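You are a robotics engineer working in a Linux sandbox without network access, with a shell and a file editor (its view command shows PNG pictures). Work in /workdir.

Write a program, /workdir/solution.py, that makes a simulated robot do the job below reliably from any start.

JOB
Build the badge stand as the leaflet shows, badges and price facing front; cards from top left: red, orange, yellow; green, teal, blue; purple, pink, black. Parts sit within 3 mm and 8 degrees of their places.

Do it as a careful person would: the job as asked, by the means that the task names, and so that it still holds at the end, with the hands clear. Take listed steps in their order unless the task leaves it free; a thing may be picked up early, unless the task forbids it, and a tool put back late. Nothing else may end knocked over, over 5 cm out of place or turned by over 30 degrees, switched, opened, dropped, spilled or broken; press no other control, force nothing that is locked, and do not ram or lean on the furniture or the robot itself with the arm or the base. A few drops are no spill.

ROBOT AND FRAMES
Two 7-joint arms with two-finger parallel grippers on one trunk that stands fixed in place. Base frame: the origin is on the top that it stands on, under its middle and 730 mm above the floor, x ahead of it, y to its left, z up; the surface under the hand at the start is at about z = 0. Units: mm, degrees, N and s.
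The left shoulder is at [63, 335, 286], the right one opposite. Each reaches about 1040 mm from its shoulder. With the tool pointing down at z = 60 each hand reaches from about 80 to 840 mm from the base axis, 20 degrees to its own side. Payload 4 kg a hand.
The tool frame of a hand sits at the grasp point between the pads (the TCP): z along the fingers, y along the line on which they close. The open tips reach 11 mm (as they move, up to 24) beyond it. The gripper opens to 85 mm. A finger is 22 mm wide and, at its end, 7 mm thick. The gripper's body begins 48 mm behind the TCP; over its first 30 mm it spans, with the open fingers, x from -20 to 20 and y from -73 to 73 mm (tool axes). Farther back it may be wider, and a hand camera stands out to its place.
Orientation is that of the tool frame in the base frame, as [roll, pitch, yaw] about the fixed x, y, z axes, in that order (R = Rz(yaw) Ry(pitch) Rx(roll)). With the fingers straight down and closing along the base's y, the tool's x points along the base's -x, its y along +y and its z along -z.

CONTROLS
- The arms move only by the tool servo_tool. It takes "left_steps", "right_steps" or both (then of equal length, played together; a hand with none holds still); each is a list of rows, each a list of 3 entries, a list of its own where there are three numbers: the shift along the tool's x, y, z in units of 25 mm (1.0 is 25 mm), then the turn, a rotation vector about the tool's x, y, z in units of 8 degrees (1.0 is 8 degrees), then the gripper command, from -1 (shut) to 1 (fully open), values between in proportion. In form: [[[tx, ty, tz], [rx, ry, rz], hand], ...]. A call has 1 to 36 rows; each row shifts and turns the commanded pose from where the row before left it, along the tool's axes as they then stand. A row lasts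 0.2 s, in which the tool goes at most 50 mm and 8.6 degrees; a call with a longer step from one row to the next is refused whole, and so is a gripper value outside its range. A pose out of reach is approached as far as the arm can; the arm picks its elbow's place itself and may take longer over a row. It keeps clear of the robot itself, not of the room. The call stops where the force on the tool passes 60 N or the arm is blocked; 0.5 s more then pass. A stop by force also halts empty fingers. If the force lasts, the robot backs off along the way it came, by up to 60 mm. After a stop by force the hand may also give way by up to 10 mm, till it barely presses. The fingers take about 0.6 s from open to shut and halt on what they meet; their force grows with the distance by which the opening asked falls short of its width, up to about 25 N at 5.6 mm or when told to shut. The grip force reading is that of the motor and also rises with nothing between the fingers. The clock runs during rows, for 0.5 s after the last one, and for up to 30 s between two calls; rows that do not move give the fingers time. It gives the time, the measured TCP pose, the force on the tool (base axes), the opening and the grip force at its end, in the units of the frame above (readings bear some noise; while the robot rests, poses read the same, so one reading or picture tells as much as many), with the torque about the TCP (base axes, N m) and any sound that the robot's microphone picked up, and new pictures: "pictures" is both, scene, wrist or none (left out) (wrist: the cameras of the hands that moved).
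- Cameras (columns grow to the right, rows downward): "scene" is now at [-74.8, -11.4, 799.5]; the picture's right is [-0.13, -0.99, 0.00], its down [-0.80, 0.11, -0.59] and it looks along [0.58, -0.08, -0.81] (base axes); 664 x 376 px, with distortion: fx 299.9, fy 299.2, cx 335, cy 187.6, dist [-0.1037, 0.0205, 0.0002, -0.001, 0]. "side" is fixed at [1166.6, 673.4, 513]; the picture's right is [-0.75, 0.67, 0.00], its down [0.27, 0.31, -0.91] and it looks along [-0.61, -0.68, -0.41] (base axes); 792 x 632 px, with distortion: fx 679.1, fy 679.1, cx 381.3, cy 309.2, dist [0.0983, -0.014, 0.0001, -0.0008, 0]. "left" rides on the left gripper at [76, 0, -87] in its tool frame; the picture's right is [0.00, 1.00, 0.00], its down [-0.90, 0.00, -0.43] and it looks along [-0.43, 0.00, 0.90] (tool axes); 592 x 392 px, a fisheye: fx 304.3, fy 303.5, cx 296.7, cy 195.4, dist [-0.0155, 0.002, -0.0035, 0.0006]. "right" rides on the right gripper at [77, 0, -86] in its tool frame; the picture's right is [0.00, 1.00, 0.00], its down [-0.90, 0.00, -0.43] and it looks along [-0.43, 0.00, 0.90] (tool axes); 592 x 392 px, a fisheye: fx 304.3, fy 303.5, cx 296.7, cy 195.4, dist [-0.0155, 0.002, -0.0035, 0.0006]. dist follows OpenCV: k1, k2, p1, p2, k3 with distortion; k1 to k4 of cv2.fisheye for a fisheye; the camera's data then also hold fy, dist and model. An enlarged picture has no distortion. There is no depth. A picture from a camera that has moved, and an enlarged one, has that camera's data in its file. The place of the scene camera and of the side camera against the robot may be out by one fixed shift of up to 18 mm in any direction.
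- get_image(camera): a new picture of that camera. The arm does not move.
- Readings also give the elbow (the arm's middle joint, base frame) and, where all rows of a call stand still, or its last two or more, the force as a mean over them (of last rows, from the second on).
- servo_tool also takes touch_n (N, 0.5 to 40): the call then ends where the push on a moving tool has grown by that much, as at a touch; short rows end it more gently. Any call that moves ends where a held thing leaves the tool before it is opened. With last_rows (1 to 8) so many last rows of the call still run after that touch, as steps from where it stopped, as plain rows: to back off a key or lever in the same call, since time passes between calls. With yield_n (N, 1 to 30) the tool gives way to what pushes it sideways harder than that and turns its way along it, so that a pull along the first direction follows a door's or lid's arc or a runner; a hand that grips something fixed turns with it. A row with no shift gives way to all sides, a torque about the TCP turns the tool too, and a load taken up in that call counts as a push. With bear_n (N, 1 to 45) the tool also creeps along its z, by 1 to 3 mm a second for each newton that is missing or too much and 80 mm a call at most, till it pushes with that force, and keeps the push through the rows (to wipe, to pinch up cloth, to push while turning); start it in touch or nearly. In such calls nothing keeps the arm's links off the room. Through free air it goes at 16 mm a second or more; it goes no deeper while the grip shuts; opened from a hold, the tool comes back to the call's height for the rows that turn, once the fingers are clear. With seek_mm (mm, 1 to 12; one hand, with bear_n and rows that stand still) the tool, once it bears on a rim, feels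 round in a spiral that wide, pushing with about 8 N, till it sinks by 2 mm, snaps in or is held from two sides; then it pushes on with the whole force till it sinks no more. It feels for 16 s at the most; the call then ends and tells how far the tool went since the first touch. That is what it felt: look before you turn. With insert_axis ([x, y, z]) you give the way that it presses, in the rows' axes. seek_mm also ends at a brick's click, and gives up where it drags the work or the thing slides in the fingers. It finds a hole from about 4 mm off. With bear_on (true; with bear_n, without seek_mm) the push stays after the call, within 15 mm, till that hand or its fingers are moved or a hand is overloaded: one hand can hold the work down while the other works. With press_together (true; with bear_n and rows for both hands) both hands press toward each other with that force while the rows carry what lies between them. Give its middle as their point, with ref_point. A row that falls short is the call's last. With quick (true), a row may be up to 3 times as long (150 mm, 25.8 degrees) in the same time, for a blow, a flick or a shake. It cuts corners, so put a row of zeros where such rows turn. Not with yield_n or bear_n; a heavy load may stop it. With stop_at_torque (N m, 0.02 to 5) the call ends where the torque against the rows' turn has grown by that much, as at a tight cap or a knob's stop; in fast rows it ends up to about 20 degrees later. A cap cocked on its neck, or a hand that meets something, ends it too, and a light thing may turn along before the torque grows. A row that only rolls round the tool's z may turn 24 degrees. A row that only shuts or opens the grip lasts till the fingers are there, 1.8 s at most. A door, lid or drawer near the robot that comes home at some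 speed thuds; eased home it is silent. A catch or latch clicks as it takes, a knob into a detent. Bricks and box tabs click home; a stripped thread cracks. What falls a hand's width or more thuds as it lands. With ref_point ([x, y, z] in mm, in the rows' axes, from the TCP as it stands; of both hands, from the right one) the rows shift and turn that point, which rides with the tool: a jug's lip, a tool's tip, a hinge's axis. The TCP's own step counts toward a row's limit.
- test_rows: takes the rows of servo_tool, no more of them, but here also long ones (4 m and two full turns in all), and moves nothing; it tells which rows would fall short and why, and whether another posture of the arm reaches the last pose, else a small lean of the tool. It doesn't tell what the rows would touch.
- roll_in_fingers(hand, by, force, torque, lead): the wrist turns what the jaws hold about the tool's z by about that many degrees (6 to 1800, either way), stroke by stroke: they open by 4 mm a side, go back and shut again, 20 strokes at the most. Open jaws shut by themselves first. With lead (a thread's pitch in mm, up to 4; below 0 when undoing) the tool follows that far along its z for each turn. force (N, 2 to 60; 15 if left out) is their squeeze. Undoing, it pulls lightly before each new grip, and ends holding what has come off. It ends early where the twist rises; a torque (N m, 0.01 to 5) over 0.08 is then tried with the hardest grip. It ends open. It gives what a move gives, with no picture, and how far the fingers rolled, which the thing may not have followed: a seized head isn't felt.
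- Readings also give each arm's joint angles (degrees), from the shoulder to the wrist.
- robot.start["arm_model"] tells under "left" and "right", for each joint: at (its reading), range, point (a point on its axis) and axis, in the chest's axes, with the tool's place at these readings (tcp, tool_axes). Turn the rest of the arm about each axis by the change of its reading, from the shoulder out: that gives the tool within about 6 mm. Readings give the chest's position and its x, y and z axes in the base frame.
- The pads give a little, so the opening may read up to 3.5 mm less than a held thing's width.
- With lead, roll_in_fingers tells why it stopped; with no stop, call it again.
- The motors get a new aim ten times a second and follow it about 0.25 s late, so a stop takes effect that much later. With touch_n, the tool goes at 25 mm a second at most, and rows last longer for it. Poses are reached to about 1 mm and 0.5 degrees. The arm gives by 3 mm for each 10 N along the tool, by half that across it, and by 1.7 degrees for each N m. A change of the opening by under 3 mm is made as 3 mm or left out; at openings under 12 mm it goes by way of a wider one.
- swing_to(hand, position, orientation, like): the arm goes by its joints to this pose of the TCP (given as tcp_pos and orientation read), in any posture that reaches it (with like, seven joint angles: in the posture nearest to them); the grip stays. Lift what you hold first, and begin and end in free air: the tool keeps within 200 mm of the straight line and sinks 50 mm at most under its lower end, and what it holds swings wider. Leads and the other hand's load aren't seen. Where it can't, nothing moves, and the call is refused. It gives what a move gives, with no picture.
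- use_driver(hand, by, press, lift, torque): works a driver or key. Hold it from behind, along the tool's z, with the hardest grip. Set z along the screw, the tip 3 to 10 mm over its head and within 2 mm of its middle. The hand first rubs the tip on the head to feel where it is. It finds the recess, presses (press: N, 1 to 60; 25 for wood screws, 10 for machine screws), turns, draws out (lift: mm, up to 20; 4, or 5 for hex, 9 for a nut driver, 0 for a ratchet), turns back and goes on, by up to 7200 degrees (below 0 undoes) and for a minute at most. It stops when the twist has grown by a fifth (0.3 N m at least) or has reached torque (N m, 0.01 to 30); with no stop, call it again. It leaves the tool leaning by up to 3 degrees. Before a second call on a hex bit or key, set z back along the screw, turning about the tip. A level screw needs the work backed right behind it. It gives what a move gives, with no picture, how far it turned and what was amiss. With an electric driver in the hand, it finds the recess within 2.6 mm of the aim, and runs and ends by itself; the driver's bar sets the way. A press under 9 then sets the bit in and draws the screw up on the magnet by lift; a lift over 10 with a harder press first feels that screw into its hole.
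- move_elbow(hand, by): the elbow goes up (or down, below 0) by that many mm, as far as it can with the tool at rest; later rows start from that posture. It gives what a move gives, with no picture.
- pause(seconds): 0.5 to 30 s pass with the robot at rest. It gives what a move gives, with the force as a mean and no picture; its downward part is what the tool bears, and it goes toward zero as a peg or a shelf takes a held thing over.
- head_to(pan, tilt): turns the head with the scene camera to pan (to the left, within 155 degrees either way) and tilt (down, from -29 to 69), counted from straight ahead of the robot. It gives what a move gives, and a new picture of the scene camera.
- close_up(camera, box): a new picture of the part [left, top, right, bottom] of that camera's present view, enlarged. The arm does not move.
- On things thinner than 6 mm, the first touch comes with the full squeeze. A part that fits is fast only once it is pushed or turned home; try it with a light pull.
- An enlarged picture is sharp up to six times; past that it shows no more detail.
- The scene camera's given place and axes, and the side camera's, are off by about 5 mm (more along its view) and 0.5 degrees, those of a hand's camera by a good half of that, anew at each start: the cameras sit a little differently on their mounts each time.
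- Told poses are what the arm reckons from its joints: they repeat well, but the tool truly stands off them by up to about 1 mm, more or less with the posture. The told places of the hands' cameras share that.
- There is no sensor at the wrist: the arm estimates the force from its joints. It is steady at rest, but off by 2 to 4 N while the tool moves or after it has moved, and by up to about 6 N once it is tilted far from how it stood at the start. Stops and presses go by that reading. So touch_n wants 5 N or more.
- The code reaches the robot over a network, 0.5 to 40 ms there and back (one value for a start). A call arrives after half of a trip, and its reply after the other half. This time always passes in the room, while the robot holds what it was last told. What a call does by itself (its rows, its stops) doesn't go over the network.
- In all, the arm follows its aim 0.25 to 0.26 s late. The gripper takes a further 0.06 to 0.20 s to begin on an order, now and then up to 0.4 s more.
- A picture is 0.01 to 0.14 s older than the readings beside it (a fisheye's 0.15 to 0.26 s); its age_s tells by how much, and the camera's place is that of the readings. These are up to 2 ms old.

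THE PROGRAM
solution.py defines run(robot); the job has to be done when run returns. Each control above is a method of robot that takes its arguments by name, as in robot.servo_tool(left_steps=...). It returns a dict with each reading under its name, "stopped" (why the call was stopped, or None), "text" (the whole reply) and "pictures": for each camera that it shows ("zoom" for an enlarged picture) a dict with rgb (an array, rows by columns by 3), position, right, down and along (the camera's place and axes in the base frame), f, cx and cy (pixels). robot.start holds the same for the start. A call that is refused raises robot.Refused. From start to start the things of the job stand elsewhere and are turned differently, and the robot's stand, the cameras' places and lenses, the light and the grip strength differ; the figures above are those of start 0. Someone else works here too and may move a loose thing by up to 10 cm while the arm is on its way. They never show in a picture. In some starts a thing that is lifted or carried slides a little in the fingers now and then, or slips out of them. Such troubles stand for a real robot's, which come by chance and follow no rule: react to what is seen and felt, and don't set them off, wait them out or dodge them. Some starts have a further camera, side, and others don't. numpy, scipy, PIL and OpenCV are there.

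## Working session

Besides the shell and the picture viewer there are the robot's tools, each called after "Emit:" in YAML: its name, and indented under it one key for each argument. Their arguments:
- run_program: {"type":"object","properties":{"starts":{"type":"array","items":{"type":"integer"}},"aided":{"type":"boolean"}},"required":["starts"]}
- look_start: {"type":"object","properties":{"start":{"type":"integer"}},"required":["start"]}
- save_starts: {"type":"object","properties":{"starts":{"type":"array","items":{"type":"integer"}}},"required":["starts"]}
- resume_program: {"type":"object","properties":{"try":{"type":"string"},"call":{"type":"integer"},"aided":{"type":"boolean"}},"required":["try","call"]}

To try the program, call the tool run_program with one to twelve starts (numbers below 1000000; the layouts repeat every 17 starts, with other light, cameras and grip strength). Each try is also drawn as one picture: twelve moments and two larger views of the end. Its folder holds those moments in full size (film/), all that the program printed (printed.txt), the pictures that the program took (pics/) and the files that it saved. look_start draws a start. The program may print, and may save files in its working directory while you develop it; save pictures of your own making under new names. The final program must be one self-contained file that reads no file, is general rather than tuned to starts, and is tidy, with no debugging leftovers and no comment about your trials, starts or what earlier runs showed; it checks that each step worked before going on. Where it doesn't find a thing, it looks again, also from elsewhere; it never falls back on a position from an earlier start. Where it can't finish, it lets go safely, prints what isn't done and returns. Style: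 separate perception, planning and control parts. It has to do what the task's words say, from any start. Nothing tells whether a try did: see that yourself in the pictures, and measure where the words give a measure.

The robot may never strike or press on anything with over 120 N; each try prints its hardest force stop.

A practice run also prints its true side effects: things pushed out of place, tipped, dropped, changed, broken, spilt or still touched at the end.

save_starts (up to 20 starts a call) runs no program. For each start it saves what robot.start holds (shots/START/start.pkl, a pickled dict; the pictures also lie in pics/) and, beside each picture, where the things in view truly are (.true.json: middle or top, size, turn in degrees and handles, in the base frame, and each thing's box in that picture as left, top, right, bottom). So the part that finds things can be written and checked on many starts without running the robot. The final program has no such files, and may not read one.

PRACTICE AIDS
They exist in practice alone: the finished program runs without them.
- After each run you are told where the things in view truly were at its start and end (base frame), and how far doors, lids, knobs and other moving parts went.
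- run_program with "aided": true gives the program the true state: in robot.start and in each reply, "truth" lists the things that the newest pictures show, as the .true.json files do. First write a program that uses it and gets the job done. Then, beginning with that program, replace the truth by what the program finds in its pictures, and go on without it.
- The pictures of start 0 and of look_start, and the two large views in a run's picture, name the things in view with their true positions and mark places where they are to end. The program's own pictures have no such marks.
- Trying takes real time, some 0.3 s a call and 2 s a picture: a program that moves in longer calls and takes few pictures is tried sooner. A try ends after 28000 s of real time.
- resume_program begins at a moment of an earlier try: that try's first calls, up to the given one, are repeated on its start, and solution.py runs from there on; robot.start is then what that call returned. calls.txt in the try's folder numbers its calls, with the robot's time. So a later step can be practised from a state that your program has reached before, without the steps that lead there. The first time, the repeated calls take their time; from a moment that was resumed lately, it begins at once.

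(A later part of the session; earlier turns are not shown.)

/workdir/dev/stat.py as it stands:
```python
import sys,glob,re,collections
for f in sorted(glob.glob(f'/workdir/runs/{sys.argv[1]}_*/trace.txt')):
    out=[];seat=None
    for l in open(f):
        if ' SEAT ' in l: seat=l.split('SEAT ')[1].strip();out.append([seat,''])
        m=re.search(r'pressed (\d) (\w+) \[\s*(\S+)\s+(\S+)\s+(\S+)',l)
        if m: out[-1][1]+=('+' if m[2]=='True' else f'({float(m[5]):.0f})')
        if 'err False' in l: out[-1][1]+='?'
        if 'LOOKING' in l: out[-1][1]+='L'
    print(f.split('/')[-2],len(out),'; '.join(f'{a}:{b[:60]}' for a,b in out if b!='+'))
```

Emit:
run_program:
  starts: [56,57,58,59,60,61,62,63]
  aided: true

```text
start 56: the program ran to its end; ended at 4833 s after 1801 calls; force stops 0; side effects: none; picture: runs/022_start56/film.png
truly, at the start (base frame, mm): stepped cheek middle [725.0, -45.0, 57.0], turned 90.0 degrees; stepped cheek middle [725.0, 125.0, 57.0], turned 90.0 degrees; plain rail middle [575.0, -157.0, 20.0], turned 180.0 degrees; plain rail middle [575.0, -267.0, 20.0], turned 180.0 degrees; drilled rail middle [575.0, -212.0, 20.0], turned 180.0 degrees; dowel post middle [725.0, 255.0, 61.0], turned 90.0 degrees; dowel post middle [725.0, 325.0, 61.0], turned 90.0 degrees; header sign middle [575.0, -322.0, 30.0], turned 180.0 degrees; price slate middle [660.0, 320.0, 25.0], turned 90.0 degrees; red badge card middle [563.0, 220.0, 44.0], turned 90.0 degrees; orange badge card middle [663.0, 220.0, 44.0], turned 90.0 degrees; yellow badge card middle [463.0, 320.0, 44.0], turned 90.0 degrees; green badge card middle [613.0, 220.0, 44.0], turned 90.0 degrees; teal badge card middle [513.0, 220.0, 44.0],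 turned 90.0 degrees; blue badge card middle [513.0, 320.0, 44.0], turned 90.0 degrees; purple badge card middle [463.0, 220.0, 44.0], turned 90.0 degrees
truly, at the end (base frame, mm): stepped cheek middle [560.0, -83.0, 66.0], turned 180.0 degrees; stepped cheek middle [560.0, 113.0, 66.0], turned 180.0 degrees; plain rail middle [560.0, 14.0, 83.0], turned -90.0 degrees; plain rail middle [606.0, 14.0, 53.0], turned 90.0 degrees; drilled rail middle [514.0, 14.0, 113.0], turned 90.0 degrees; dowel post middle [514.0, -100.0, 160.0], turned 94.0 degrees; dowel post middle [514.0, 128.0, 160.0], turned -56.0 degrees; header sign middle [515.0, 14.0, 217.0], turned 90.0 degrees; price slate middle [645.0, 15.0, 36.0], turned 90.0 degrees; red badge card middle [520.0, -47.0, 148.0], turned 90.0 degrees; orange badge card middle [520.0, 14.0, 148.0], turned 90.0 degrees; yellow badge card middle [520.0, 76.0, 148.0], turned 90.0 degrees; green badge card middle [566.0, -47.0, 118.0], turned 90.0 degrees; teal badge card middle [565.0, 14.0, 118.0], turned 90.0 degrees; blue badge card middle [565.0, 76.0, 118.0], turned 90.0 degrees; purple badge card middle [611.0, -48.0, 88.0], turned 90.0 degrees
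the cheek was dropped for practice; looking for it
the plain rail was dropped for practice; looking for it
the plain rail is not where it was; looking for it
the plain rail was dropped for practice; looking for it
the green card was dropped for practice; looking for it
the pink card was dropped for practice; looking for it
the pink card could not be passed on; looking for it
the black card was dropped for practice; looking for it
the black card slipped out of the fingers; looking for it
the dowel was dropped for practice; looking for it
the dowel was dropped for practice; looking for it
the dowel had to be shifted; looking for it
the dowel had to be shifted; looking for it
the dowel had to be shifted; looking for it
the dowel could not be passed on; looking for it
the header was dropped for practice; looking for it
the black card is in the fingers' way; looking for it
the price slate slipped out of the fingers; looking for it
the price slate could not be passed on; looking for it
the price slate was dropped for practice; looking for it
the price slate could not be passed on; looking for it
the stand is built

start 57: the program ran to its end; ended at 2188 s after 912 calls; force stops 0; side effects: none; picture: runs/022_start57/film.png
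truly, at the start (base frame, mm): stepped cheek middle [725.0, -45.0, 57.0], turned 90.0 degrees; stepped cheek middle [725.0, 125.0, 57.0], turned 90.0 degrees; plain rail middle [575.0, -157.0, 20.0], turned 180.0 degrees; plain rail middle [575.0, -267.0, 20.0], turned 180.0 degrees; drilled rail middle [575.0, -212.0, 20.0], turned 180.0 degrees; dowel post middle [725.0, 255.0, 61.0], turned 90.0 degrees; dowel post middle [725.0, 325.0, 61.0], turned 90.0 degrees; header sign middle [575.0, -322.0, 30.0], turned 180.0 degrees; price slate middle [660.0, 320.0, 25.0], turned 90.0 degrees; red badge card middle [563.0, 220.0, 44.0], turned 90.0 degrees; orange badge card middle [663.0, 220.0, 44.0], turned 90.0 degrees; yellow badge card middle [463.0, 320.0, 44.0], turned 90.0 degrees; green badge card middle [613.0, 220.0, 44.0], turned 90.0 degrees; teal badge card middle [513.0, 220.0, 44.0], turned 90.0 degrees; blue badge card middle [513.0, 320.0, 44.0], turned 90.0 degrees; purple badge card middle [463.0, 220.0, 44.0], turned 90.0 degrees
truly, at the end (base frame, mm): stepped cheek middle [559.0, 113.0, 66.0], turned -180.0 degrees; stepped cheek middle [559.0, -83.0, 66.0], turned 180.0 degrees; plain rail middle [559.0, 14.0, 83.0], turned -90.0 degrees; plain rail middle [605.0, 15.0, 53.0], turned 90.0 degrees; drilled rail middle [513.0, 15.0, 113.0], turned -90.0 degrees; dowel post middle [513.0, 128.0, 160.0], turned 89.0 degrees; dowel post middle [513.0, -99.0, 160.0], turned 90.0 degrees; header sign middle [513.0, 15.0, 217.0], turned -90.0 degrees; price slate middle [645.0, 15.0, 36.0], turned 90.0 degrees; red badge card middle [518.0, -47.0, 148.0], turned 90.0 degrees; orange badge card middle [518.0, 15.0, 148.0], turned 90.0 degrees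; yellow badge card middle [518.0, 77.0, 148.0], turned 90.0 degrees; green badge card middle [565.0, -47.0, 118.0], turned 90.0 degrees; teal badge card middle [565.0, 14.0, 118.0], turned 90.0 degrees; blue badge card middle [565.0, 76.0, 118.0], turned 90.0 degrees; purple badge card middle [610.0, -47.0, 88.0], turned 90.0 degrees
the cheek was dropped for practice; looking for it
the plain rail was dropped for practice; looking for it
the plain rail is not where it was; looking for it
the yellow card was dropped for practice; looking for it
the green card was dropped for practice; looking for it
the purple card was dropped for practice; looking for it
the price slate was dropped for practice; looking for it
the price slate could not be passed on; looking for it
the stand is built

start 58: the program ran to its end; ended at 1722 s after 771 calls; force stops 0; side effects: none; picture: runs/022_start58/film.png
truly, at the start (base frame, mm): stepped cheek middle [725.0, -45.0, 57.0], turned 90.0 degrees; stepped cheek middle [725.0, 125.0, 57.0], turned 90.0 degrees; plain rail middle [448.0, 48.0, 20.0], turned 89.0 degrees; plain rail middle [612.0, -264.0, 20.0], turned 4.0 degrees; drilled rail middle [575.0, -212.0, 20.0], turned 180.0 degrees; dowel post middle [725.0, 255.0, 61.0], turned 90.0 degrees; dowel post middle [725.0, 325.0, 61.0], turned 90.0 degrees; header sign middle [575.0, -322.0, 30.0], turned 180.0 degrees; price slate middle [660.0, 320.0, 25.0], turned 90.0 degrees; red badge card middle [563.0, 220.0, 44.0], turned 90.0 degrees; orange badge card middle [663.0, 220.0, 44.0], turned 90.0 degrees; yellow badge card middle [463.0, 320.0, 44.0], turned 90.0 degrees; green badge card middle [613.0, 220.0, 44.0], turned 90.0 degrees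; teal badge card middle [513.0, 220.0, 44.0], turned 90.0 degrees; blue badge card middle [513.0, 320.0, 44.0], turned 90.0 degrees; purple badge card middle [463.0, 220.0, 44.0], turned 90.0 degrees
truly, at the end (base frame, mm): stepped cheek middle [560.0, 113.0, 66.0], turned -180.0 degrees; stepped cheek middle [561.0, -83.0, 66.0], turned 180.0 degrees; plain rail middle [606.0, 14.0, 53.0], turned -90.0 degrees; plain rail middle [561.0, 15.0, 83.0], turned -90.0 degrees; drilled rail middle [514.0, 15.0, 113.0], turned 90.0 degrees; dowel post middle [515.0, 129.0, 160.0], turned 90.0 degrees; dowel post middle [515.0, -99.0, 160.0], turned 90.0 degrees; header sign middle [515.0, 16.0, 217.0], turned -90.0 degrees; price slate middle [645.0, 15.0, 36.0], turned 90.0 degrees; red badge card middle [520.0, -46.0, 148.0], turned 90.0 degrees; orange badge card middle [520.0, 15.0, 148.0], turned 90.0 degrees; yellow badge card middle [520.0, 77.0, 148.0], turned 90.0 degrees; green badge card middle [567.0, -47.0, 118.0], turned 90.0 degrees; teal badge card middle [566.0, 15.0, 118.0], turned 90.0 degrees; blue badge card middle [566.0, 77.0, 118.0], turned 90.0 degrees; purple badge card middle [612.0, -47.0, 88.0], turned 90.0 degrees
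the cheek was dropped for practice; looking for it
the plain rail was dropped for practice; looking for it
the blue card was dropped for practice; looking for it
the black card was dropped for practice; looking for it
the header is not where it was; looking for it
the stand is built

start 59: the program ran to its end; ended at 2122 s after 819 calls; force stops 0; side effects: none; picture: runs/022_start59/film.png
truly, at the start (base frame, mm): stepped cheek middle [725.0, -45.0, 57.0], turned 90.0 degrees; stepped cheek middle [725.0, 125.0, 57.0], turned 90.0 degrees; plain rail middle [575.0, -157.0, 20.0], turned 180.0 degrees; plain rail middle [575.0, -267.0, 20.0], turned 180.0 degrees; drilled rail middle [575.0, -212.0, 20.0], turned 180.0 degrees; dowel post middle [725.0, 255.0, 61.0], turned 90.0 degrees; dowel post middle [725.0, 325.0, 61.0], turned 90.0 degrees; header sign middle [575.0, -322.0, 30.0], turned 180.0 degrees; price slate middle [660.0, 320.0, 25.0], turned 90.0 degrees; red badge card middle [563.0, 220.0, 44.0], turned 90.0 degrees; orange badge card middle [663.0, 220.0, 44.0], turned 90.0 degrees; yellow badge card middle [463.0, 320.0, 44.0], turned 90.0 degrees; green badge card middle [613.0, 220.0, 44.0], turned 90.0 degrees; teal badge card middle [513.0, 220.0, 44.0], turned 90.0 degrees; blue badge card middle [513.0, 320.0, 44.0], turned 90.0 degrees; purple badge card middle [463.0, 220.0, 44.0], turned 90.0 degrees
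truly, at the end (base frame, mm): stepped cheek middle [560.0, -83.0, 66.0], turned 180.0 degrees; stepped cheek middle [560.0, 113.0, 66.0], turned 180.0 degrees; plain rail middle [606.0, 15.0, 53.0], turned 90.0 degrees; plain rail middle [560.0, 16.0, 83.0], turned -90.0 degrees; drilled rail middle [514.0, 15.0, 113.0], turned -90.0 degrees; dowel post middle [513.0, -99.0, 160.0], turned 91.0 degrees; dowel post middle [554.0, -72.0, 100.0], turned -178.0 degrees; header sign middle [575.0, -322.0, 30.0], turned 180.0 degrees; price slate middle [645.0, 15.0, 36.0], turned 90.0 degrees; red badge card middle [519.0, -47.0, 148.0], turned 90.0 degrees; orange badge card middle [519.0, 14.0, 148.0], turned 90.0 degrees; yellow badge card middle [520.0, 77.0, 148.0], turned 90.0 degrees; green badge card middle [565.0, -46.0, 118.0], turned 90.0 degrees; teal badge card middle [566.0, 15.0, 118.0], turned 90.0 degrees; blue badge card middle [544.0, 321.0, 22.0], turned 90.0 degrees; purple badge card middle [612.0, -47.0, 88.0], turned 90.0 degrees
the cheek was dropped for practice; looking for it
the plain rail was dropped for practice; looking for it
the plain rail was dropped for practice; looking for it
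the blue card was dropped for practice; looking for it
the blue card is not to be seen
there is no grip for the blue card
there is no grip for the blue card
there is no grip for the blue card
there is no grip for the blue card
the dowel was dropped for practice; looking for it
there is no grip for the right dowel
there is no grip for the blue card
there is no grip for the right dowel
there is no grip for the blue card
there is no grip for the right dowel
there is no grip for the right dowel
there is no grip for the right dowel
there is no grip for the right dowel
not done: blue card, right dowel, header

start 60: the program ran to its end; ended at 2442 s after 967 calls; force stops 0; side effects: none; picture: runs/022_start60/film.png
truly, at the start (base frame, mm): stepped cheek middle [725.0, -45.0, 57.0], turned 90.0 degrees; stepped cheek middle [725.0, 125.0, 57.0], turned 90.0 degrees; plain rail middle [575.0, -157.0, 20.0], turned 180.0 degrees; plain rail middle [575.0, -267.0, 20.0], turned 180.0 degrees; drilled rail middle [575.0, -212.0, 20.0], turned 180.0 degrees; dowel post middle [725.0, 255.0, 61.0], turned 90.0 degrees; dowel post middle [725.0, 325.0, 61.0], turned 90.0 degrees; header sign middle [640.0, -322.0, 30.0], turned 176.0 degrees; price slate middle [660.0, 320.0, 25.0], turned 90.0 degrees; red badge card middle [563.0, 220.0, 44.0], turned 90.0 degrees; orange badge card middle [663.0, 220.0, 44.0], turned 90.0 degrees; yellow badge card middle [463.0, 320.0, 44.0], turned 90.0 degrees; green badge card middle [613.0, 220.0, 44.0], turned 90.0 degrees; teal badge card middle [513.0, 220.0, 44.0], turned 90.0 degrees; blue badge card middle [513.0, 320.0, 44.0], turned 90.0 degrees; purple badge card middle [463.0, 220.0, 44.0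], turned 90.0 degrees
truly, at the end (base frame, mm): stepped cheek middle [560.0, -83.0, 66.0], turned 180.0 degrees; stepped cheek middle [560.0, 113.0, 66.0], turned -180.0 degrees; plain rail middle [560.0, 15.0, 83.0], turned -90.0 degrees; plain rail middle [605.0, 15.0, 53.0], turned 90.0 degrees; drilled rail middle [514.0, 15.0, 113.0], turned 90.0 degrees; dowel post middle [514.0, 129.0, 160.0], turned 89.0 degrees; dowel post middle [513.0, -99.0, 160.0], turned 100.0 degrees; header sign middle [514.0, 15.0, 217.0], turned -90.0 degrees; price slate middle [645.0, 14.0, 36.0], turned 90.0 degrees; red badge card middle [519.0, -47.0, 148.0], turned 90.0 degrees; orange badge card middle [519.0, 15.0, 148.0], turned 90.0 degrees; yellow badge card middle [519.0, 76.0, 148.0], turned 90.0 degrees; green badge card middle [565.0, -48.0, 118.0], turned 90.0 degrees; teal badge card middle [565.0, 15.0, 118.0], turned 90.0 degrees; blue badge card middle [565.0, 76.0, 118.0], turned 90.0 degrees; purple badge card middle [581.0, -30.0, 64.0], turned 90.0 degrees
the plain rail was dropped for practice; looking for it
the red card slipped out of the fingers; looking for it
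the orange card slipped out of the fingers; looking for it
the yellow card was dropped for practice; looking for it
the yellow card could not be passed on; looking for it
the purple card was dropped for practice; looking for it
there is no grip for the purple card
the pink card was dropped for practice; looking for it
the pink card slipped out of the fingers; looking for it
there is no grip for the purple card
there is no grip for the purple card
there is no grip for the purple card
there is no grip for the purple card
the header is not where it was; looking for it
there is no grip for the purple card
there is no grip for the purple card
the price slate was dropped for practice; looking for it
not done: purple card

start 61: the program ran to its end; ended at 1877 s after 776 calls; force stops 0; side effects: none; picture: runs/022_start61/film.png
truly, at the start (base frame, mm): stepped cheek middle [725.0, -45.0, 57.0], turned 90.0 degrees; stepped cheek middle [725.0, 125.0, 57.0], turned 90.0 degrees; plain rail middle [575.0, -157.0, 20.0], turned 180.0 degrees; plain rail middle [575.0, -267.0, 20.0], turned 180.0 degrees; drilled rail middle [575.0, -212.0, 20.0], turned 180.0 degrees; dowel post middle [725.0, 255.0, 61.0], turned 90.0 degrees; dowel post middle [725.0, 325.0, 61.0], turned 90.0 degrees; header sign middle [575.0, -322.0, 30.0], turned 180.0 degrees; price slate middle [660.0, 320.0, 25.0], turned 90.0 degrees; red badge card middle [563.0, 220.0, 44.0], turned 90.0 degrees; orange badge card middle [663.0, 220.0, 44.0], turned 90.0 degrees; yellow badge card middle [463.0, 320.0, 44.0], turned 90.0 degrees; green badge card middle [613.0, 220.0, 44.0], turned 90.0 degrees; teal badge card middle [513.0, 220.0, 44.0], turned 90.0 degrees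; blue badge card middle [513.0, 320.0, 44.0], turned 90.0 degrees; purple badge card middle [463.0, 220.0, 44.0], turned 90.0 degrees
truly, at the end (base frame, mm): stepped cheek middle [559.0, -83.0, 66.0], turned 180.0 degrees; stepped cheek middle [559.0, 113.0, 66.0], turned -180.0 degrees; plain rail middle [605.0, 15.0, 53.0], turned -90.0 degrees; plain rail middle [559.0, 14.0, 83.0], turned -90.0 degrees; drilled rail middle [513.0, 15.0, 113.0], turned 90.0 degrees; dowel post middle [513.0, 129.0, 160.0], turned 90.0 degrees; dowel post middle [513.0, -99.0, 160.0], turned 90.0 degrees; header sign middle [514.0, 15.0, 217.0], turned -90.0 degrees; price slate middle [645.0, 15.0, 36.0], turned 90.0 degrees; red badge card middle [518.0, -47.0, 148.0], turned 90.0 degrees; orange badge card middle [519.0, 14.0, 148.0], turned 90.0 degrees; yellow badge card middle [519.0, 77.0, 148.0], turned 90.0 degrees; green badge card middle [565.0, -48.0, 118.0], turned 90.0 degrees; teal badge card middle [524.0, 12.0, 32.0], turned -2.0 degrees; blue badge card middle [564.0, 76.0, 118.0], turned 90.0 degrees; purple badge card middle [611.0, -46.0, 88.0], turned 90.0 degrees
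the plain rail was dropped for practice; looking for it
the teal card was dropped for practice; looking for it
the teal card slipped out of the fingers; looking for it
there is no grip for the teal card
there is no grip for the teal card
there is no grip for the teal card
there is no grip for the teal card
there is no grip for the teal card
there is no grip for the teal card
the header slipped out of the fingers; looking for it
the price slate was dropped for practice; looking for it
not done: teal card

start 62: the program ran to its end; ended at 2116 s after 904 calls; force stops 0; side effects: none; picture: runs/022_start62/film.png
truly, at the start (base frame, mm): stepped cheek middle [725.0, -45.0, 57.0], turned 90.0 degrees; stepped cheek middle [725.0, 125.0, 57.0], turned 90.0 degrees; plain rail middle [575.0, -157.0, 20.0], turned 180.0 degrees; plain rail middle [575.0, -267.0, 20.0], turned 180.0 degrees; drilled rail middle [575.0, -212.0, 20.0], turned 180.0 degrees; dowel post middle [725.0, 255.0, 61.0], turned 90.0 degrees; dowel post middle [725.0, 325.0, 61.0], turned 90.0 degrees; header sign middle [593.0, -353.0, 30.0], turned -177.0 degrees; price slate middle [660.0, 320.0, 25.0], turned 90.0 degrees; red badge card middle [563.0, 220.0, 44.0], turned 90.0 degrees; orange badge card middle [663.0, 220.0, 44.0], turned 90.0 degrees; yellow badge card middle [463.0, 320.0, 44.0], turned 90.0 degrees; green badge card middle [613.0, 220.0, 44.0], turned 90.0 degrees; teal badge card middle [513.0, 220.0, 44.0], turned 90.0 degrees; blue badge card middle [513.0, 320.0, 44.0], turned 90.0 degrees; purple badge card middle [463.0, 220.0, 44.0], turned 90.0 degrees
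truly, at the end (base frame, mm): stepped cheek middle [560.0, 113.0, 66.0], turned -180.0 degrees; stepped cheek middle [560.0, -83.0, 66.0], turned -180.0 degrees; plain rail middle [560.0, 15.0, 83.0], turned 90.0 degrees; plain rail middle [606.0, 15.0, 53.0], turned -90.0 degrees; drilled rail middle [514.0, 15.0, 113.0], turned -90.0 degrees; dowel post middle [514.0, 129.0, 160.0], turned 76.0 degrees; dowel post middle [514.0, -99.0, 160.0], turned 90.0 degrees; header sign middle [514.0, 14.0, 217.0], turned 90.0 degrees; price slate middle [462.0, -203.0, 25.0], turned 91.0 degrees; red badge card middle [520.0, -47.0, 148.0], turned 90.0 degrees; orange badge card middle [519.0, 14.0, 148.0], turned 90.0 degrees; yellow badge card middle [519.0, 77.0, 148.0], turned 90.0 degrees; green badge card middle [566.0, -48.0, 118.0], turned 90.0 degrees; teal badge card middle [565.0, 14.0, 118.0], turned 90.0 degrees; blue badge card middle [565.0, 77.0, 118.0], turned 90.0 degrees; purple badge card middle [612.0, -47.0, 88.0], turned 90.0 degrees
the cheek was dropped for practice; looking for it
the blue card was dropped for practice; looking for it
the black card was dropped for practice; looking for it
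the dowel was dropped for practice; looking for it
the header was dropped for practice; looking for it
the price slate was dropped for practice; looking for it
the price slate could not be passed on; looking for it
there is no grip for the price slate
there is no grip for the price slate
not done: price slate

start 63: the program ran to its end; ended at 1458 s after 686 calls; force stops 0; side effects: none; picture: runs/022_start63/film.png
truly, at the start (base frame, mm): stepped cheek middle [725.0, -45.0, 57.0], turned 90.0 degrees; stepped cheek middle [725.0, 125.0, 57.0], turned 90.0 degrees; plain rail middle [575.0, -157.0, 20.0], turned 180.0 degrees; plain rail middle [575.0, -267.0, 20.0], turned 180.0 degrees; drilled rail middle [575.0, -212.0, 20.0], turned 180.0 degrees; dowel post middle [725.0, 255.0, 61.0], turned 90.0 degrees; dowel post middle [725.0, 325.0, 61.0], turned 90.0 degrees; header sign middle [575.0, -322.0, 30.0], turned 180.0 degrees; price slate middle [660.0, 320.0, 25.0], turned 90.0 degrees; red badge card middle [563.0, 220.0, 44.0], turned 90.0 degrees; orange badge card middle [663.0, 220.0, 44.0], turned 90.0 degrees; yellow badge card middle [463.0, 320.0, 44.0], turned 90.0 degrees; green badge card middle [613.0, 220.0, 44.0], turned 90.0 degrees; teal badge card middle [513.0, 220.0, 44.0], turned 90.0 degrees; blue badge card middle [513.0, 320.0, 44.0], turned 90.0 degrees; purple badge card middle [463.0, 220.0, 44.0], turned 90.0 degrees
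truly, at the end (base frame, mm): stepped cheek middle [560.0, 113.0, 66.0], turned 180.0 degrees; stepped cheek middle [560.0, -83.0, 66.0], turned -180.0 degrees; plain rail middle [560.0, 15.0, 83.0], turned 90.0 degrees; plain rail middle [606.0, 15.0, 53.0], turned 90.0 degrees; drilled rail middle [514.0, 15.0, 113.0], turned 90.0 degrees; dowel post middle [513.0, 129.0, 160.0], turned 132.0 degrees; dowel post middle [514.0, -99.0, 160.0], turned 90.0 degrees; header sign middle [513.0, 14.0, 217.0], turned 90.0 degrees; price slate middle [645.0, 15.0, 36.0], turned 90.0 degrees; red badge card middle [520.0, -47.0, 148.0], turned 90.0 degrees; orange badge card middle [519.0, 14.0, 148.0], turned 90.0 degrees; yellow badge card middle [519.0, 77.0, 148.0], turned 90.0 degrees; green badge card middle [566.0, -47.0, 118.0], turned 90.0 degrees; teal badge card middle [565.0, 15.0, 118.0], turned 90.0 degrees; blue badge card middle [565.0, 77.0, 118.0], turned 90.0 degrees; purple badge card middle [612.0, -47.0, 88.0], turned 90.0 degrees
the orange card was dropped for practice; looking for it
the dowel was dropped for practice; looking for it
the dowel had to be shifted; looking for it
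the dowel had to be shifted; looking for it
the stand is built
```

```bash
cd /workdir; python3 dev/stat.py 022; for s in 56 57 60 61 62; do echo == $s; awk '/SEAT price slate/{p=1} p' runs/022_start$s/trace.txt | grep -v "ELBOW\|out of reach\|plausible\|  fit\|SITS\|err True\|text:" | cut -c1-170 | head -42; done
```

```text
022_start56 22 left cheek:L+; low rail:LL+; middle rail:L+; green card:L+; pink card:L?????L+; black card:LL+; left dowel:L+; right dowel:LLLLL+; header:LLLL; black card:L; price slate:LLLL+
022_start57 18 right cheek:L+; low rail:L+; middle rail:L+; yellow card:L+; green card:L+; purple card:L; price slate:LL+
022_start58 18 left cheek:(0)+; right cheek:L+; middle rail:L+; blue card:L+; black card:L+; header:L+
022_start59 31 left cheek:L+; low rail:L+; middle rail:L+; blue card:L; blue card:; blue card:; blue card:; blue card:; left dowel:L+; right dowel:; blue card:; right dowel:; blue card:; right dowel:; blue card:; right dowel:; blue card:; right dowel:; blue card:; right dowel:
022_start60 25 low rail:L; red card:L+; orange card:L+; yellow card:LL+; blue card:(-6)+; purple card:L; pink card:LL+; purple card:; purple card:; purple card:; purple card:; header:L+; purple card:; purple card:; price slate:L; purple card:
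022_start61 28 low rail:L; middle rail:(-8)+; teal card:LLL; teal card:; teal card:; teal card:; teal card:; teal card:; teal card:; header:L+; teal card:; teal card:; price slate:L+; teal card:
022_start62 19 right cheek:L+; blue card:L; black card:L+; right dowel:L+; header:L+; price slate:LL; price slate:
022_start63 18 orange card:L+; right dowel:LLL+
== 56
[1565 t=4087] SEAT price slate
[1565 t=4087]  pick left [658.52 318.84   8.9 ] tool [ 0.   0.  30.6] lean 0 w 70 open 85.0
[1572 t=4103]   held w 70.0 f 41.8 J [ 4. 53.  6. 70. -6. 58.  3.]
[1573 t=4106] TROUBLE in reach Mislaid the price slate slipped out of the fingers
[1573 t=4106] TROUBLE in install Mislaid the price slate slipped out of the fingers
[1573 t=4106]  LOOKING for price slate [651.26 184.1   81.06] lost1573
[1600 t=4191]   wayup True [653.05 185.87  33.3 ] y [-1.    0.02  0.01] z [ 0.   -0.29  0.96]
[1600 t=4191]  FOUND price slate [653.05 185.87  33.3 ] x [0.02 0.96 0.29] z [ 0.   -0.29  0.96] TRUE price slate [654.0, 187.0, 34.0] yaw 89.0 tilt 17 z [8.0, 60.0]
[1600 t=4191]  REVIEW
[1614 t=4235]  REVIEWED True
[1614 t=4235]  RESCUE
[1614 t=4235]  pick left [653.03 190.56  18.  ] tool [ 3.19  0.   27.9 ] lean 2 w 3 open 18.0
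[1623 t=4272]   held w 2.6 f 36.5 J [11. 54. -8. 65. 10. 61. 71.]
[1628 t=4286]   wayup True [611.7  141.16 257.52] y [-0.73 -0.68  0.07] z [ 0.46 -0.56 -0.69]
[1628 t=4286]   shown [ 0.46 -0.56 -0.69] hold [ -6.66   0.15  22.57 173.64  -0.11  46.59]
[1628 t=4286]  SETDOWN
[1632 t=4306]   call left stop: stopped in row 6 (left hand): the force on the tool changed  pos [ 460.6 -210.    45.7] F [-0.4  0.8  1.4] w 2.6
[1635 t=4310] TROUBLE in rescue Mislaid the price slate could not be passed on
[1635 t=4310]  LOOKING for price slate [ 460.49 -213.89   50.11] lost1635
[1666 t=4424]   wayup True [ 460.58 -204.18   24.41] y [-1.    0.02 -0.  ] z [-0.  0.  1.]
[1666 t=4424]  FOUND price slate [ 460.58 -204.18   24.41] x [ 0.02  1.   -0.  ] z [-0.  0.  1.] TRUE price slate [461.0, -204.0, 25.0] yaw 89.0 tilt 0 z [9.0, 41.0]
[1666 t=4424]  pick right [ 460.6  -204.18    8.41] tool [ 0.   0.  30.6] lean 0 w 70 open 85.0
[1674 t=4444]   held w 70.0 f 41.8 J [ 12.  36.  -8. 110.   8.  35. -25.]
[1675 t=4449]  DROP price slate [581.71 -60.97 276.86]
[1676 t=4451]  LOOKING for price slate [582.58 -60.42 260.9 ] lost1676
[1707 t=4554]   wayup True [676.05  22.31   9.89] y [-0.01 -0.   -1.  ] z [-1.    0.01  0.01]
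[1707 t=4554]  FOUND price slate [676.05  22.31   9.89] x [ 0.01  1.   -0.  ] z [-1.    0.01  0.01] TRUE price slate [677.0, 23.0, 11.0] yaw 89.0 tilt 90 z [9.0, 12.0]
[1707 t=4554]  REVIEW
[1722 t=4593]  REVIEWED True
[1722 t=4593]  RESCUE
[1722 t=4593]  pick left [692.05  22.15   9.8 ] tool [  0.  -15.6  16. ] lean 0 w 70 open 85.0
[1732 t=4637]   held w 70.0 f 41.9 J [ 26.  68.   1.  20.  -2.  93. -25.]
[1732 t=4637]   shown [-1.    0.    0.01] hold [-1.17  0.   -0.59  0.   -0.32  0.  ]
[1732 t=4637]  SETDOWN
[1735 t=4651]   call left stop: stopped in row 6 (left hand): the force on the tool changed  pos [ 460.7 -239.9   25.7] F [1.  0.  1.2] w 70.0
[1738 t=4655] TROUBLE in rescue Mislaid the price slate could not be passed on
[1738 t=4655]  LOOKING for price slate [ 475.19 -240.08   11.55] lost1738
[1760 t=4725]   NOREACH right 1
[1760 t=4725]   NOREACH right 1
[1760 t=4725]   NOREACH right 1
[1760 t=4725]   wayup True [ 459.82 -239.82    9.61] y [-0. -0. -1.] z [-1.  0.  0.]
[1760 t=4725]  FOUND price slate [ 459.82 -239.82    9.61] x [ 0.  1. -0.] z [-1.  0.  0.] TRUE price slate [461.0, -240.0, 11.0] yaw 90.0 tilt 90 z [9.0, 12.0]
== 57
[782 t=1823] SEAT price slate
[782 t=1823]  pick left [658.7  319.79   8.73] tool [ 0.   0.  30.6] lean 0 w 70 open 85.0
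[790 t=1844]   held w 69.9 f 43.9 J [ 1. 53.  0. 70. -0. 57. -1.]
[791 t=1845]  DROP price slate [658.18 320.17  58.83]
[792 t=1846]  LOOKING for price slate [658.18 320.15  42.83] lost792
[817 t=1922]   wayup True [676.99 322.46  17.06] y [0.43 0.01 0.9 ] z [ 0.9   0.03 -0.43]
[817 t=1922]  FOUND price slate [676.99 322.46  17.06] x [-0.03  1.    0.  ] z [ 0.9   0.03 -0.43] TRUE price slate [678.0, 322.0, 17.0] yaw 92.0 tilt 116 z [9.0, 26.0]
[817 t=1922]  RESCUE
[817 t=1922]  pick left [662.57 322.04  23.98] tool [ 0.    9.61 10.45] lean 4 w 70 open 85.0
[826 t=1943]   held w 69.9 f 44.1 J [  9.  54.  17.  72. -17.  52.   9.]
[830 t=1954]   wayup True [612.69 147.26 269.48] y [-0.43  0.9   0.01] z [-0.53 -0.24 -0.82]
[830 t=1954]   shown [-0.53 -0.24 -0.82] hold [ 2.07 -0.21 -1.99  0.47  2.35  0.68]
[830 t=1954]  SETDOWN
[834 t=1975]   call left stop: stopped in row 6 (left hand): the force on the tool changed  pos [ 490.9 -240.5   27.8] F [1.9 2.  1.2] w 69.9
[837 t=1980] TROUBLE in rescue Mislaid the price slate could not be passed on
[837 t=1980]  LOOKING for price slate [ 491.   -228.81   26.22] lost837
[868 t=2089]   wayup True [ 490.24 -240.15   10.08] y [-0.  0.  1.] z [ 0.03 -1.    0.  ]
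[868 t=2089]  FOUND price slate [ 490.24 -240.15   10.08] x [1.   0.03 0.  ] z [ 0.03 -1.    0.  ] TRUE price slate [491.0, -241.0, 11.0] yaw 2.0 tilt 90 z [9.0, 12.0]
[868 t=2089]  RESCUE
[868 t=2089]  pick right [ 489.77 -224.16   10.02] tool [ 0.   22.62 16.  ] lean 0 w 32 open 47.0
[877 t=2110]   call right stop: stopped in row 3 (right hand): the force on the tool changed pos [ 490.9 -240.3   30.5] F [-0.8 -0.4  0.8] w 47.3
[879 t=2113]   held w 32.0 f 43.9 J [  4.  38. -11. 107.  12.  36. -20.]
[883 t=2125]   wayup True [588.17 -49.79 270.14] y [ 0.14 -0.93  0.34] z [ 0.94  0.01 -0.35]
[883 t=2125]   shown [ 0.94  0.01 -0.35] hold [-0.19 -0.57  0.39  0.43 -0.31  0.24]
[894 t=2152]   HANDED True left [ 0.   0.  30.6] [ 0.  0. -1.] w 69.9 F [ 2.   0.6 -0.9]
[904 t=2173]   pressed 0 True [ 0.05  0.5  -8.61  0.19 -0.05  0.1 ] F [-0.9  2.6  0. ]
[909 t=2177] DONE price slate [-0.05 -0.01  0.25 -0.66 -0.04  0.16] TRUE price slate [645.0, 15.0, 36.0] yaw 90.0 tilt 0 z [20.0, 52.0]
[912 t=2188] END real 3318 cpu 486
== 60
[908 t=2258] SEAT price slate
[908 t=2258]  pick left [659.96 319.22   8.28] tool [ 0.   0.  30.6] lean 0 w 70 open 85.0
[915 t=2278]   held w 69.9 f 21.3 J [ 2. 53.  2. 70. -2. 58.  0.]
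[916 t=2282]  DROP price slate [645.65  13.8   97.46]
[917 t=2283]  LOOKING for price slate [645.65  13.8   81.46] lost917
[949 t=2374]   wayup True [645.11  13.77  35.98] y [-1. -0.  0.] z [ 0. -0.  1.]
[949 t=2374]  FOUND price slate [645.11  13.77  35.98] x [-0.  1.  0.] z [ 0. -0.  1.] TRUE price slate [645.0, 14.0, 36.0] yaw 90.0 tilt 0 z [20.0, 52.0]
[949 t=2374]  REVIEW
[965 t=2423]  REVIEWED True
[965 t=2423] DONE price slate [-0.44  0.45  0.08 -0.1   0.01  0.04] TRUE price slate [645.0, 14.0, 36.0] yaw 90.0 tilt 0 z [20.0, 52.0]
[965 t=2423] SEAT purple card
[965 t=2423] DONE purple card None 
[967 t=2442] END real 3719 cpu 680
== 61
[716 t=1751] SEAT price slate
[716 t=1751]  pick left [659.07 318.45   8.55] tool [ 0.   0.  30.6] lean 0 w 70 open 85.0
[724 t=1772]   held w 69.9 f 30.8 J [ 5. 53.  8. 70. -7. 58.  3.]
[725 t=1774]  DROP price slate [658.69 318.5  128.22]
[726 t=1776]  LOOKING for price slate [658.69 318.5  112.22] lost726
[753 t=1832]   wayup True [659.73 316.92  24.43] y [-1. -0.  0.] z [0. 0. 1.]
[753 t=1832]  FOUND price slate [659.73 316.92  24.43] x [-0.  1. -0.] z [0. 0. 1.] TRUE price slate [660.0, 318.0, 25.0] yaw 90.0 tilt 0 z [9.0, 41.0]
[753 t=1832]  pick left [659.72 316.9    8.43] tool [ 0.   0.  30.6] lean 0 w 70 open 85.0
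[760 t=1849]   held w 69.9 f 30.6 J [ 11.  53.  19.  71. -18.  59.  11.]
[769 t=1863]   pressed 0 True [-0.08  0.04 -8.64 -0.3   0.02  0.08] F [-0.5  0.   3.8]
[774 t=1867] DONE price slate [ 0.06  0.58  0.25 -0.24 -0.04  0.01] TRUE price slate [645.0, 15.0, 36.0] yaw 90.0 tilt 0 z [20.0, 52.0]
[774 t=1867] SEAT teal card
[774 t=1867] DONE teal card None 
[776 t=1877] END real 3156 cpu 622
== 62
[743 t=1626] SEAT price slate
[743 t=1626]  pick left [659.39 319.75   8.73] tool [ 0.   0.  30.6] lean 0 w 70 open 85.0
[750 t=1642]   held w 70.0 f 24.7 J [ 12.  54.  22.  71. -20.  59.  12.]
[751 t=1644]  DROP price slate [655.18 224.58 136.31]
[752 t=1646]  LOOKING for price slate [655.18 224.66 120.31] lost752
[779 t=1720]   wayup True [655.08 188.56  33.93] y [-1. -0. -0.] z [-0.   -0.32  0.95]
[779 t=1720]  FOUND price slate [655.08 188.56  33.93] x [-0.    0.95  0.32] z [-0.   -0.32  0.95] TRUE price slate [656.0, 189.0, 35.0] yaw 90.0 tilt 18 z [8.0, 61.0]
[779 t=1720]  RESCUE
[779 t=1720]  pick left [655.1  193.62  18.75] tool [ 3.19  0.   27.9 ] lean 3 w 3 open 18.0
[787 t=1736]   held w 2.9 f 19.4 J [19. 54.  8. 65. -4. 62. 77.]
[792 t=1750]   wayup False [611.62 140.7  257.4 ] y [ 0.73  0.68 -0.07] z [-0.46  0.56  0.69]
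[792 t=1750]   shown [-0.46  0.56  0.69] hold [-0.43  0.   -0.32  0.   -0.04  0.  ]
[792 t=1750]  SETDOWN
[797 t=1770]   call left stop: stopped in row 6 (left hand): the force on the tool changed  pos [ 460.6 -211.3   45.7] F [0.1 1.5 1.2] w 2.9
[800 t=1775] TROUBLE in rescue Mislaid the price slate could not be passed on
[800 t=1775]  LOOKING for price slate [ 460.31 -205.     19.66] lost800
[830 t=1871]   wayup False [634.6  -77.    31.53] y [-0.04  0.02  1.  ] z [ 1.   -0.05  0.04]
[836 t=1888]   NOREACH left 1
[841 t=1900]   wayup False [616.75 -94.16  30.76] y [-0.01  0.    1.  ] z [ 0.03  1.   -0.  ]
[841 t=1900]   NOREACH left 1
[849 t=1915]   wayup False [616.75 -95.49  31.61] y [ 0.   -0.02 -1.  ] z [-0.   -1.    0.02]
[874 t=1994]   wayup False [642.01 103.61  11.41] y [-0.01  0.01  1.  ] z [1.   0.   0.01]
[901 t=2094]   wayup True [366.39  40.92  30.1 ] y [-0.83  0.1  -0.55] z [ 0.55 -0.07 -0.83]
[901 t=2094]  FOUND price slate [366.39  40.92  30.1 ] x [-0.12 -0.99  0.  ] z [ 0.55 -0.07 -0.83] TRUE drilled rail [514.0, 15.0, 113.0] yaw -90.0 tilt 0 z [102.0, 124.0
[901 t=2094]  RESCUE
[901 t=2094]  SHOVE price slate
[901 t=2094] TROUBLE in rescue Trouble there is no grip for the price slate
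[901 t=2094] TROUBLE in fill Trouble there is no grip for the price slate
[904 t=2116] SEAT price slate
[904 t=2116]  RESCUE
[904 t=2116]  SHOVE price slate
[904 t=2116] TROUBLE in rescue Trouble there is no grip for the price slate
[904 t=2116] TROUBLE in fill Trouble there is no grip for the price slate
[904 t=2116] END real 3203 cpu 475
```

```bash
cd /workdir; cat dev/show_rec.py; cat dev/bench.py; ls runs/022_start62 | grep "rec\|lost" | tr '\n' ' '; awk '/^\[800 /{p=1} p' runs/022_start62/trace.txt | grep "plausible" | cut -c1-330 | head -8; echo; awk '/SEAT blue card/{p=1} p' runs/022_start59/trace.txt | grep -v "ELBOW\|out of reach\|  fit" | cut -c1-300 | head -24
```

```text
import sys;sys.path.insert(0,'/workdir/dev');from rec import *
# show_rec.py file [n]  : pictures of a recover call
f=sys.argv[1];S,p,pics,st=load_rec(f)
ims=[np.clip(q.rgb[...,::-1],0,255).astype(np.uint8) for q in pics][:int(sys.argv[2]) if len(sys.argv)>2 else 6]
mont(ims,3,scale=float(sys.argv[3]) if len(sys.argv)>3 else 1)
print(p.name,[i.shape for i in ims],{k:(v['centre'],v['yaw'],v['tilt']) for k,v in st['truth'].items() if p.name.split()[0] in k})
import sys,time,re;sys.path.insert(0,'/workdir/dev');from rec import *
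# first look of every loss in a run: rank of the true place among the suspects
def cases(run):
    for d in sorted(glob.glob(f'/workdir/runs/{run}*')):
        L=open(d+'/trace.txt').read().splitlines();rs=recs(d.split('/')[-1])
        for i,l in enumerate(L):
            if 'LOOKING' in l:
                c=int(l[1:].split()[0]);f=next((r for r in rs if int(r.split('rec')[-1][:-4])>c),None)
                if f: yield f
only=sys.argv[2].split(',') if len(sys.argv)>2 else ['']
for f in cases(sys.argv[1]):
    S,p,pics,st=load_rec(f)
    if not any(o in p.name or o in f for o in only): continue
    key={'cheek':'cheek','dowel':'dowel','header':'header'}.get(p.name,p.name.replace(' card',' badge'))
    tr=[np.array(v['centre']) for k,v in st['truth'].items() if key in k]
    t=time.time();out=[]
    import itertools
    for T in itertools.islice(distinct(S.suspects(p,pics,st['usual'],st['region']),p.shape),3):
        m=apply(T,p.kind.middle);out.append(m)
    print(f[14:],p.name,f'{time.time()-t:.0f}s',[x.round().astype(int).tolist() for x in tr],'|',*[('*' if tr and min(np.linalg.norm(m-x) for x in tr)<6 else '')+str(m.round().astype(int).tolist()).replace(' ','') for m in out[:6]],flush=True)
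lost396.pkl lost496.pkl lost595.pkl lost678.pkl lost752.pkl lost800.pkl lost83.pkl rec101.pkl rec415.pkl rec510.pkl rec610.pkl rec693.pkl rec768.pkl rec817.pkl rec864.pkl rec890.pkl [817 t=1814]    plausible 7 -12/0.34 0/0.00 0/0.00 0/0.00 0/0.00 0/0.00 0/0.00 0/0.00
[817 t=1814]    plausible 7 (25, 0.77, [635.0, -77.0, 32.0]) (16, 0.72, [635.0, -77.0, 32.0]) (14, 0.71, [617.0, -94.0, 31.0]) 133/0.77 88/0.77 100/0.76 71/0.77 67/0.45 -43/0.45 -53/0.41 68/0.45 -44/0.45 62/0.43 63/0.43 -54/0.41
[830 t=1871]    plausible 5 50/0.47 -48/0.20 22/0.30 -24/0.50
[841 t=1900]    plausible 4 20/0.48 10/0.53 10/0.53 -1/0.48
[849 t=1915]    plausible 4 -3/0.55 10/0.54 8/0.51 25/0.54
[864 t=1946]    plausible 7 0/0.00 -55/0.22 -10/0.48 -2/0.33 -18/0.38 -10/0.45 -29/0.24 -5/0.28
[864 t=1946]    plausible 7 (21, 0.84, [642.0, 104.0, 11.0]) (16, 0.89, [642.0, 103.0, 11.0]) -15/0.32 -25/0.27 -40/0.24 -7/0.33 -53/0.24 -9/0.34 22/0.46 -10/0.45 -12/0.36 6/0.40 -10/0.37 13/0.35
[874 t=1994]    plausible 5 (13, 0.55, [641.0, 104.0, 11.0]) (7, 0.52, [642.0, 103.0, 13.0]) 13/0.55 7/0.52 14/0.64 19/0.65

[461 t=983] SEAT blue card
[461 t=983]  pick left [509.67 320.31   9.26] tool [ 0.    0.   82.76] lean 0 w 1.5 open 16.5
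[468 t=997]   held w 1.6 f 30.8 J [  6.  32.   8. 102.  -6.  46. -85.]
[469 t=999]  DROP blue card [509.9  320.73 166.28]
[470 t=1001]   text: heard: thud
[470 t=1001]  LOOKING for blue card [509.9  320.73 131.28] lost470
[482 t=1022]   NOREACH right 1
[482 t=1022]    plausible 6 (3, 0.52, [559.0, 78.0, 124.0]) -28/0.26 -22/0.27 -1/0.36 -16/0.29 2/0.50 3/0.52 -27/0.25 -9/0.33
[482 t=1022]    plausible 6 -22/0.31 14/0.36 -4/0.25 -46/0.27 63/0.48 -62/0.34 64/0.51 -31/0.42 29/0.41 -42/0.29 -55/0.28 14/0.41
[493 t=1077]    plausible 5 -70/0.18 -41/0.23 -43/0.20 -14/0.23 -69/0.19 -68/0.20 -73/0.21 -75/0.18
[493 t=1077]   wayup False [559.    78.15 123.83] y [-1.   -0.01  0.05] z [0.05 0.15 0.99]
[509 t=1118]    plausible 7 -19/0.23 -16/0.26 -1/0.35 -27/0.24 1/0.48 -1/0.36 -21/0.27 -42/0.22
[509 t=1118]    plausible 7 (96, 0.55, [528.0, 321.0, 35.0]) -11/0.44 95/0.57 -32/0.45 70/0.62 -82/0.29 53/0.49 -39/0.39 23/0.49 -96/0.25 43/0.42 -71/0.32 58/0.45
[518 t=1170]   NOREACH right 1
[518 t=1170]    plausible 4 55/0.25 -43/0.36 55/0.39 -44/0.36
[518 t=1170]   wayup False [528.06 321.41  34.72] y [-0.65  0.    0.76] z [0.76 0.   0.65]
[533 t=1208]    plausible 7 -0/0.00 -31/0.26 0/0.00 -28/0.26 0/0.00 0/0.00 -31/0.22 -38/0.22
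[533 t=1208]    plausible 7 -73/0.31 68/0.49 -22/0.29 -53/0.26 -96/0.27 33/0.38 -56/0.19 -54/0.22 -26/0.27 -41/0.26 -48/0.25 -27/0.29
[553 t=1286]    plausible 7 -0/0.40 -26/0.24 -27/0.34 -25/0.27 -47/0.28 -40/0.28 -19/0.23 -16/0.26
[553 t=1286]    plausible 7 (50, 0.72, [392.0, 70.0, 43.0]) 46/0.69 55/0.53 62/0.43 -89/0.30 17/0.73 25/0.45 30/0.68 24/0.44 50/0.72 79/0.55 5/0.44 -7/0.32
[568 t=1359]    plausible 5 0/0.00 19/0.37 0/0.00 34/0.41
[568 t=1359]   wayup False [392.04  69.85  42.9 ] y [ 0.87 -0.02  0.49] z [0.02 1.   0.01]
[583 t=1394]    plausible 7 0/0.00 5/0.30 0/0.00 4/0.29 1/0.00 0/0.00 1/0.23 -5/0.23
[583 t=1394]    plausible 7 1/0.43 14/0.44 -13/0.32 -34/0.34 75/0.53 -60/0.36 -28/0.30 -5/0.30 -13/0.37 -9/0.39 -42/0.30 -2/0.34
```

```bash
cd /workdir; python3 dev/show_rec.py runs/022_start62/rec817.pkl 6 0.7; cp /tmp/m.png /tmp/m1.png;  python3 dev/show_rec.py runs/022_start59/rec482.pkl 6 0.7; python3 -c "
import cv2,numpy as np
cv2.imwrite('/tmp/m.png',np.vstack([cv2.imread('/tmp/m1.png'),cv2.imread('/tmp/m.png')]))"; cat src/c2b_cloud.py
```

```text
price slate [(592, 592, 3), (592, 592, 3), (592, 592, 3), (592, 592, 3), (592, 592, 3), (592, 592, 3)] {'price slate': ([462.0, -203.0, 25.0], 91.0, 0)}
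blue card [(592, 592, 3), (592, 592, 3), (592, 592, 3), (592, 592, 3), (592, 592, 3), (592, 592, 3)] {'blue badge card': ([537.0, 321.0, 40.0], 90.0, 49)}
def distinct(poses, shape):
    """The poses without those that put the shape's outline where an earlier one did."""
    given = []
    for T in poses:
        here = apply(T, shape.tracing[0])
        if all(np.linalg.norm(here[:, None] - there, axis=-1).min(1).mean() > 3 for there in given):
            given.append(here)
            yield T


class EdgeCloud:
    """The cells of a region where several pictures agree on an edge, to search it for a shape that lies anyhow."""

    CELL = 2.5

    def __init__(self, pictures, low, high, known):
        self.low = low
        axes = [np.arange(a, b, self.CELL, dtype=np.float32) for a, b in zip(low, high)]
        grid = np.stack(np.meshgrid(*axes, indexing="ij"), -1)
        fields = [self.new_edges(picture, known) for picture in pictures]
        busy = sum(np.abs(self.look_up(picture, field, grid)) for picture, field in zip(pictures, fields)) > 1.9
        self.points = grid[busy].astype(float)
        self.runs, self.strengths = self.agreement(pictures, fields)
        self.cells = np.zeros((*busy.shape, 3), np.float32)
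        self.cells[busy] = self.runs * self.strengths[:, None] ** (1 / 8)
        self.cells = np.pad(self.cells, ((0, 1), (0, 1), (0, 1), (0, 0)))

    @staticmethod
    def new_edges(picture, known):
        """The edges that no known thing accounts for: their strength, with twice their normal's angle as the phase."""
        plain = [kind.shape for kind in (BASE, CHEEK, RAIL, DRILLED)]
        field = Survey.edge_field(picture, [body for body in known if body.shape not in plain])
        uu, uv, vv, new = np.moveaxis(field, -1, 0).copy()
        for body in known:
            cv2.polylines(new, np.stack(Probes(picture, body, known).ends, 1).round().astype(np.int32), False, 0, 4)
        steepness = (uu + vv) / (1.001 - uu - vv) + 1e-6
        crest = (steepness / ndimage.maximum_filter(steepness, 5)) ** 0.25
        return np.pad(new * crest * (uu - vv + 2j * uv), ((0, 1), (0, 1)))

    @staticmethod
    def look_up(picture, field, points):
        u, v = np.moveaxis(np.clip(picture.project(points).round(), -1, picture.size).astype(int), -1, 0)
        return field[v, u]

    def agreement(self, pictures, fields):
        """For each point the direction of the edge that most pictures see there, and how surely they do."""
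        normals, weights = [], []
        for picture, field in zip(pictures, fields):
            edge, uv = self.look_up(picture, field, self.points), picture.project(self.points)
            across = np.stack([np.cos(np.angle(edge) / 2), np.sin(np.angle(edge) / 2)], 1)
            normals.append(unit(np.stack([((picture.project(self.points + axis) - uv) * across).sum(1)
                                          for axis in (X, Y, Z)], 1)))
            weights.append(np.abs(edge))
        runs, votes = np.zeros_like(self.points), np.zeros(len(self.points))
        for a, b in itertools.combinations(normals, 2):
            run = unit(np.cross(a, b))
            vote = sum(w * np.exp(-((n * run).sum(1) / 0.15) ** 2) for n, w in zip(normals, weights))
            runs[vote > votes], votes = run[vote > votes], np.maximum(vote, votes)
        return runs, np.clip((votes - 1.5) / 3, 0, 1)

    def lines(self, count):
        """The plainest straight edges, as pairs of end points; each is grown from the strongest cell that is left."""
        points, runs, weights = (a[self.strengths > 0.2] for a in (self.points, self.runs, self.strengths))
        lines = []
        while len(lines) < 5 * count and weights.any():
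            near = np.arange(len(points)) == weights.argmax()
            middle, run = points[near][0], runs[near][0]
            for reach in (12, 30, 70, 300):
                along = (points - middle) @ run
                aside = np.linalg.norm(points - middle - np.outer(along, run), axis=1)
                inside = (aside < 3.6) & (np.abs(runs @ run) > 0.95) & (np.abs(along) < reach) & (weights > 0)
                stops = np.sort([-1e3, 0, 1e3, *along[inside]])
                breaks = np.flatnonzero(np.diff(stops) > 12)
                start, end = stops[breaks[stops[breaks] < 0][-1] + 1], stops[breaks[stops[breaks] >= 0][0]]
                if end - start < min(reach, 16):
                    break
                near |= inside & (along >= start) & (along <= end)
                middle = np.average(points[near], 0, weights[near])
                run = np.linalg.svd((points[near] - middle) * weights[near, None], full_matrices=False)[2][0]
            along = (points - middle) @ run
            along = np.clip(along, along[near].min(), along[near].max())
            lines.append((weights[near].sum(), middle + along.min() * run, middle + along.max() * run))
            aside = np.linalg.norm(points - middle - np.outer(along, run), axis=1)
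            weights[near | (aside < 7) & (np.abs(runs @ run) > 0.9)] = 0
        return [line[1:] for line in sorted(lines, key=lambda line: -line[0])[:count]]

    def scores(self, poses, points, runs):
        """How well edges through these points, both the level and the upright ones, show at each pose."""
        R = poses[:, :3, :3].transpose(0, 2, 1).astype(np.float32)
        cells = np.rint((points.astype(np.float32) @ R + (poses[:, None, :3, 3] - self.low)) / self.CELL).astype(int)
        i, j, k = np.moveaxis(np.clip(cells, -1, np.array(self.cells.shape[:3]) - 1), -1, 0)
        shown = (self.cells[i, j, k] * (runs.astype(np.float32) @ R)).sum(-1) ** 8
        ways = [np.abs(runs @ axis) > 0.7 for axis in (X, Z)]
        return np.prod([shown[:, way].mean(1) + 0.1 for way in ways if way.any()], 0)

    def candidates(self, shape):
        """Poses, likeliest first: each of the shape's long edges is laid on each line, slid along it and rolled."""
        points, runs = shape.tracing
        found = []
        for line, edge, way in itertools.product(self.lines(60), shape.outline, (1, -1)):
            seen, length = (np.linalg.norm(b - a) for a, b in (line, edge))
            if 0.3 * length < seen < length + 25:
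                back, play = inv(spanning(*edge[::way])), abs(length - seen) / 2 + 3
                count = int(1.6 * np.linalg.norm(apply(back, points)[:, 1:], axis=1).max())
                rolls = np.tile(np.eye(4), (count, 1, 1))
                rolls[:, :3, :3] = Rotation.from_rotvec(np.outer(np.arange(count) * math.tau / count, X)).as_matrix()
                slides = np.array([shift(x) for x in np.arange(-play, play + 1, 3)])
                poses = (spanning(*line) @ slides[:, None] @ rolls @ back).reshape(-1, 4, 4)
                scores = self.scores(poses, points, runs)
                found.append((scores.max(), poses[scores.argmax()]))
        return distinct([T for _, T in sorted(found, key=lambda candidate: -candidate[0])], shape)
```

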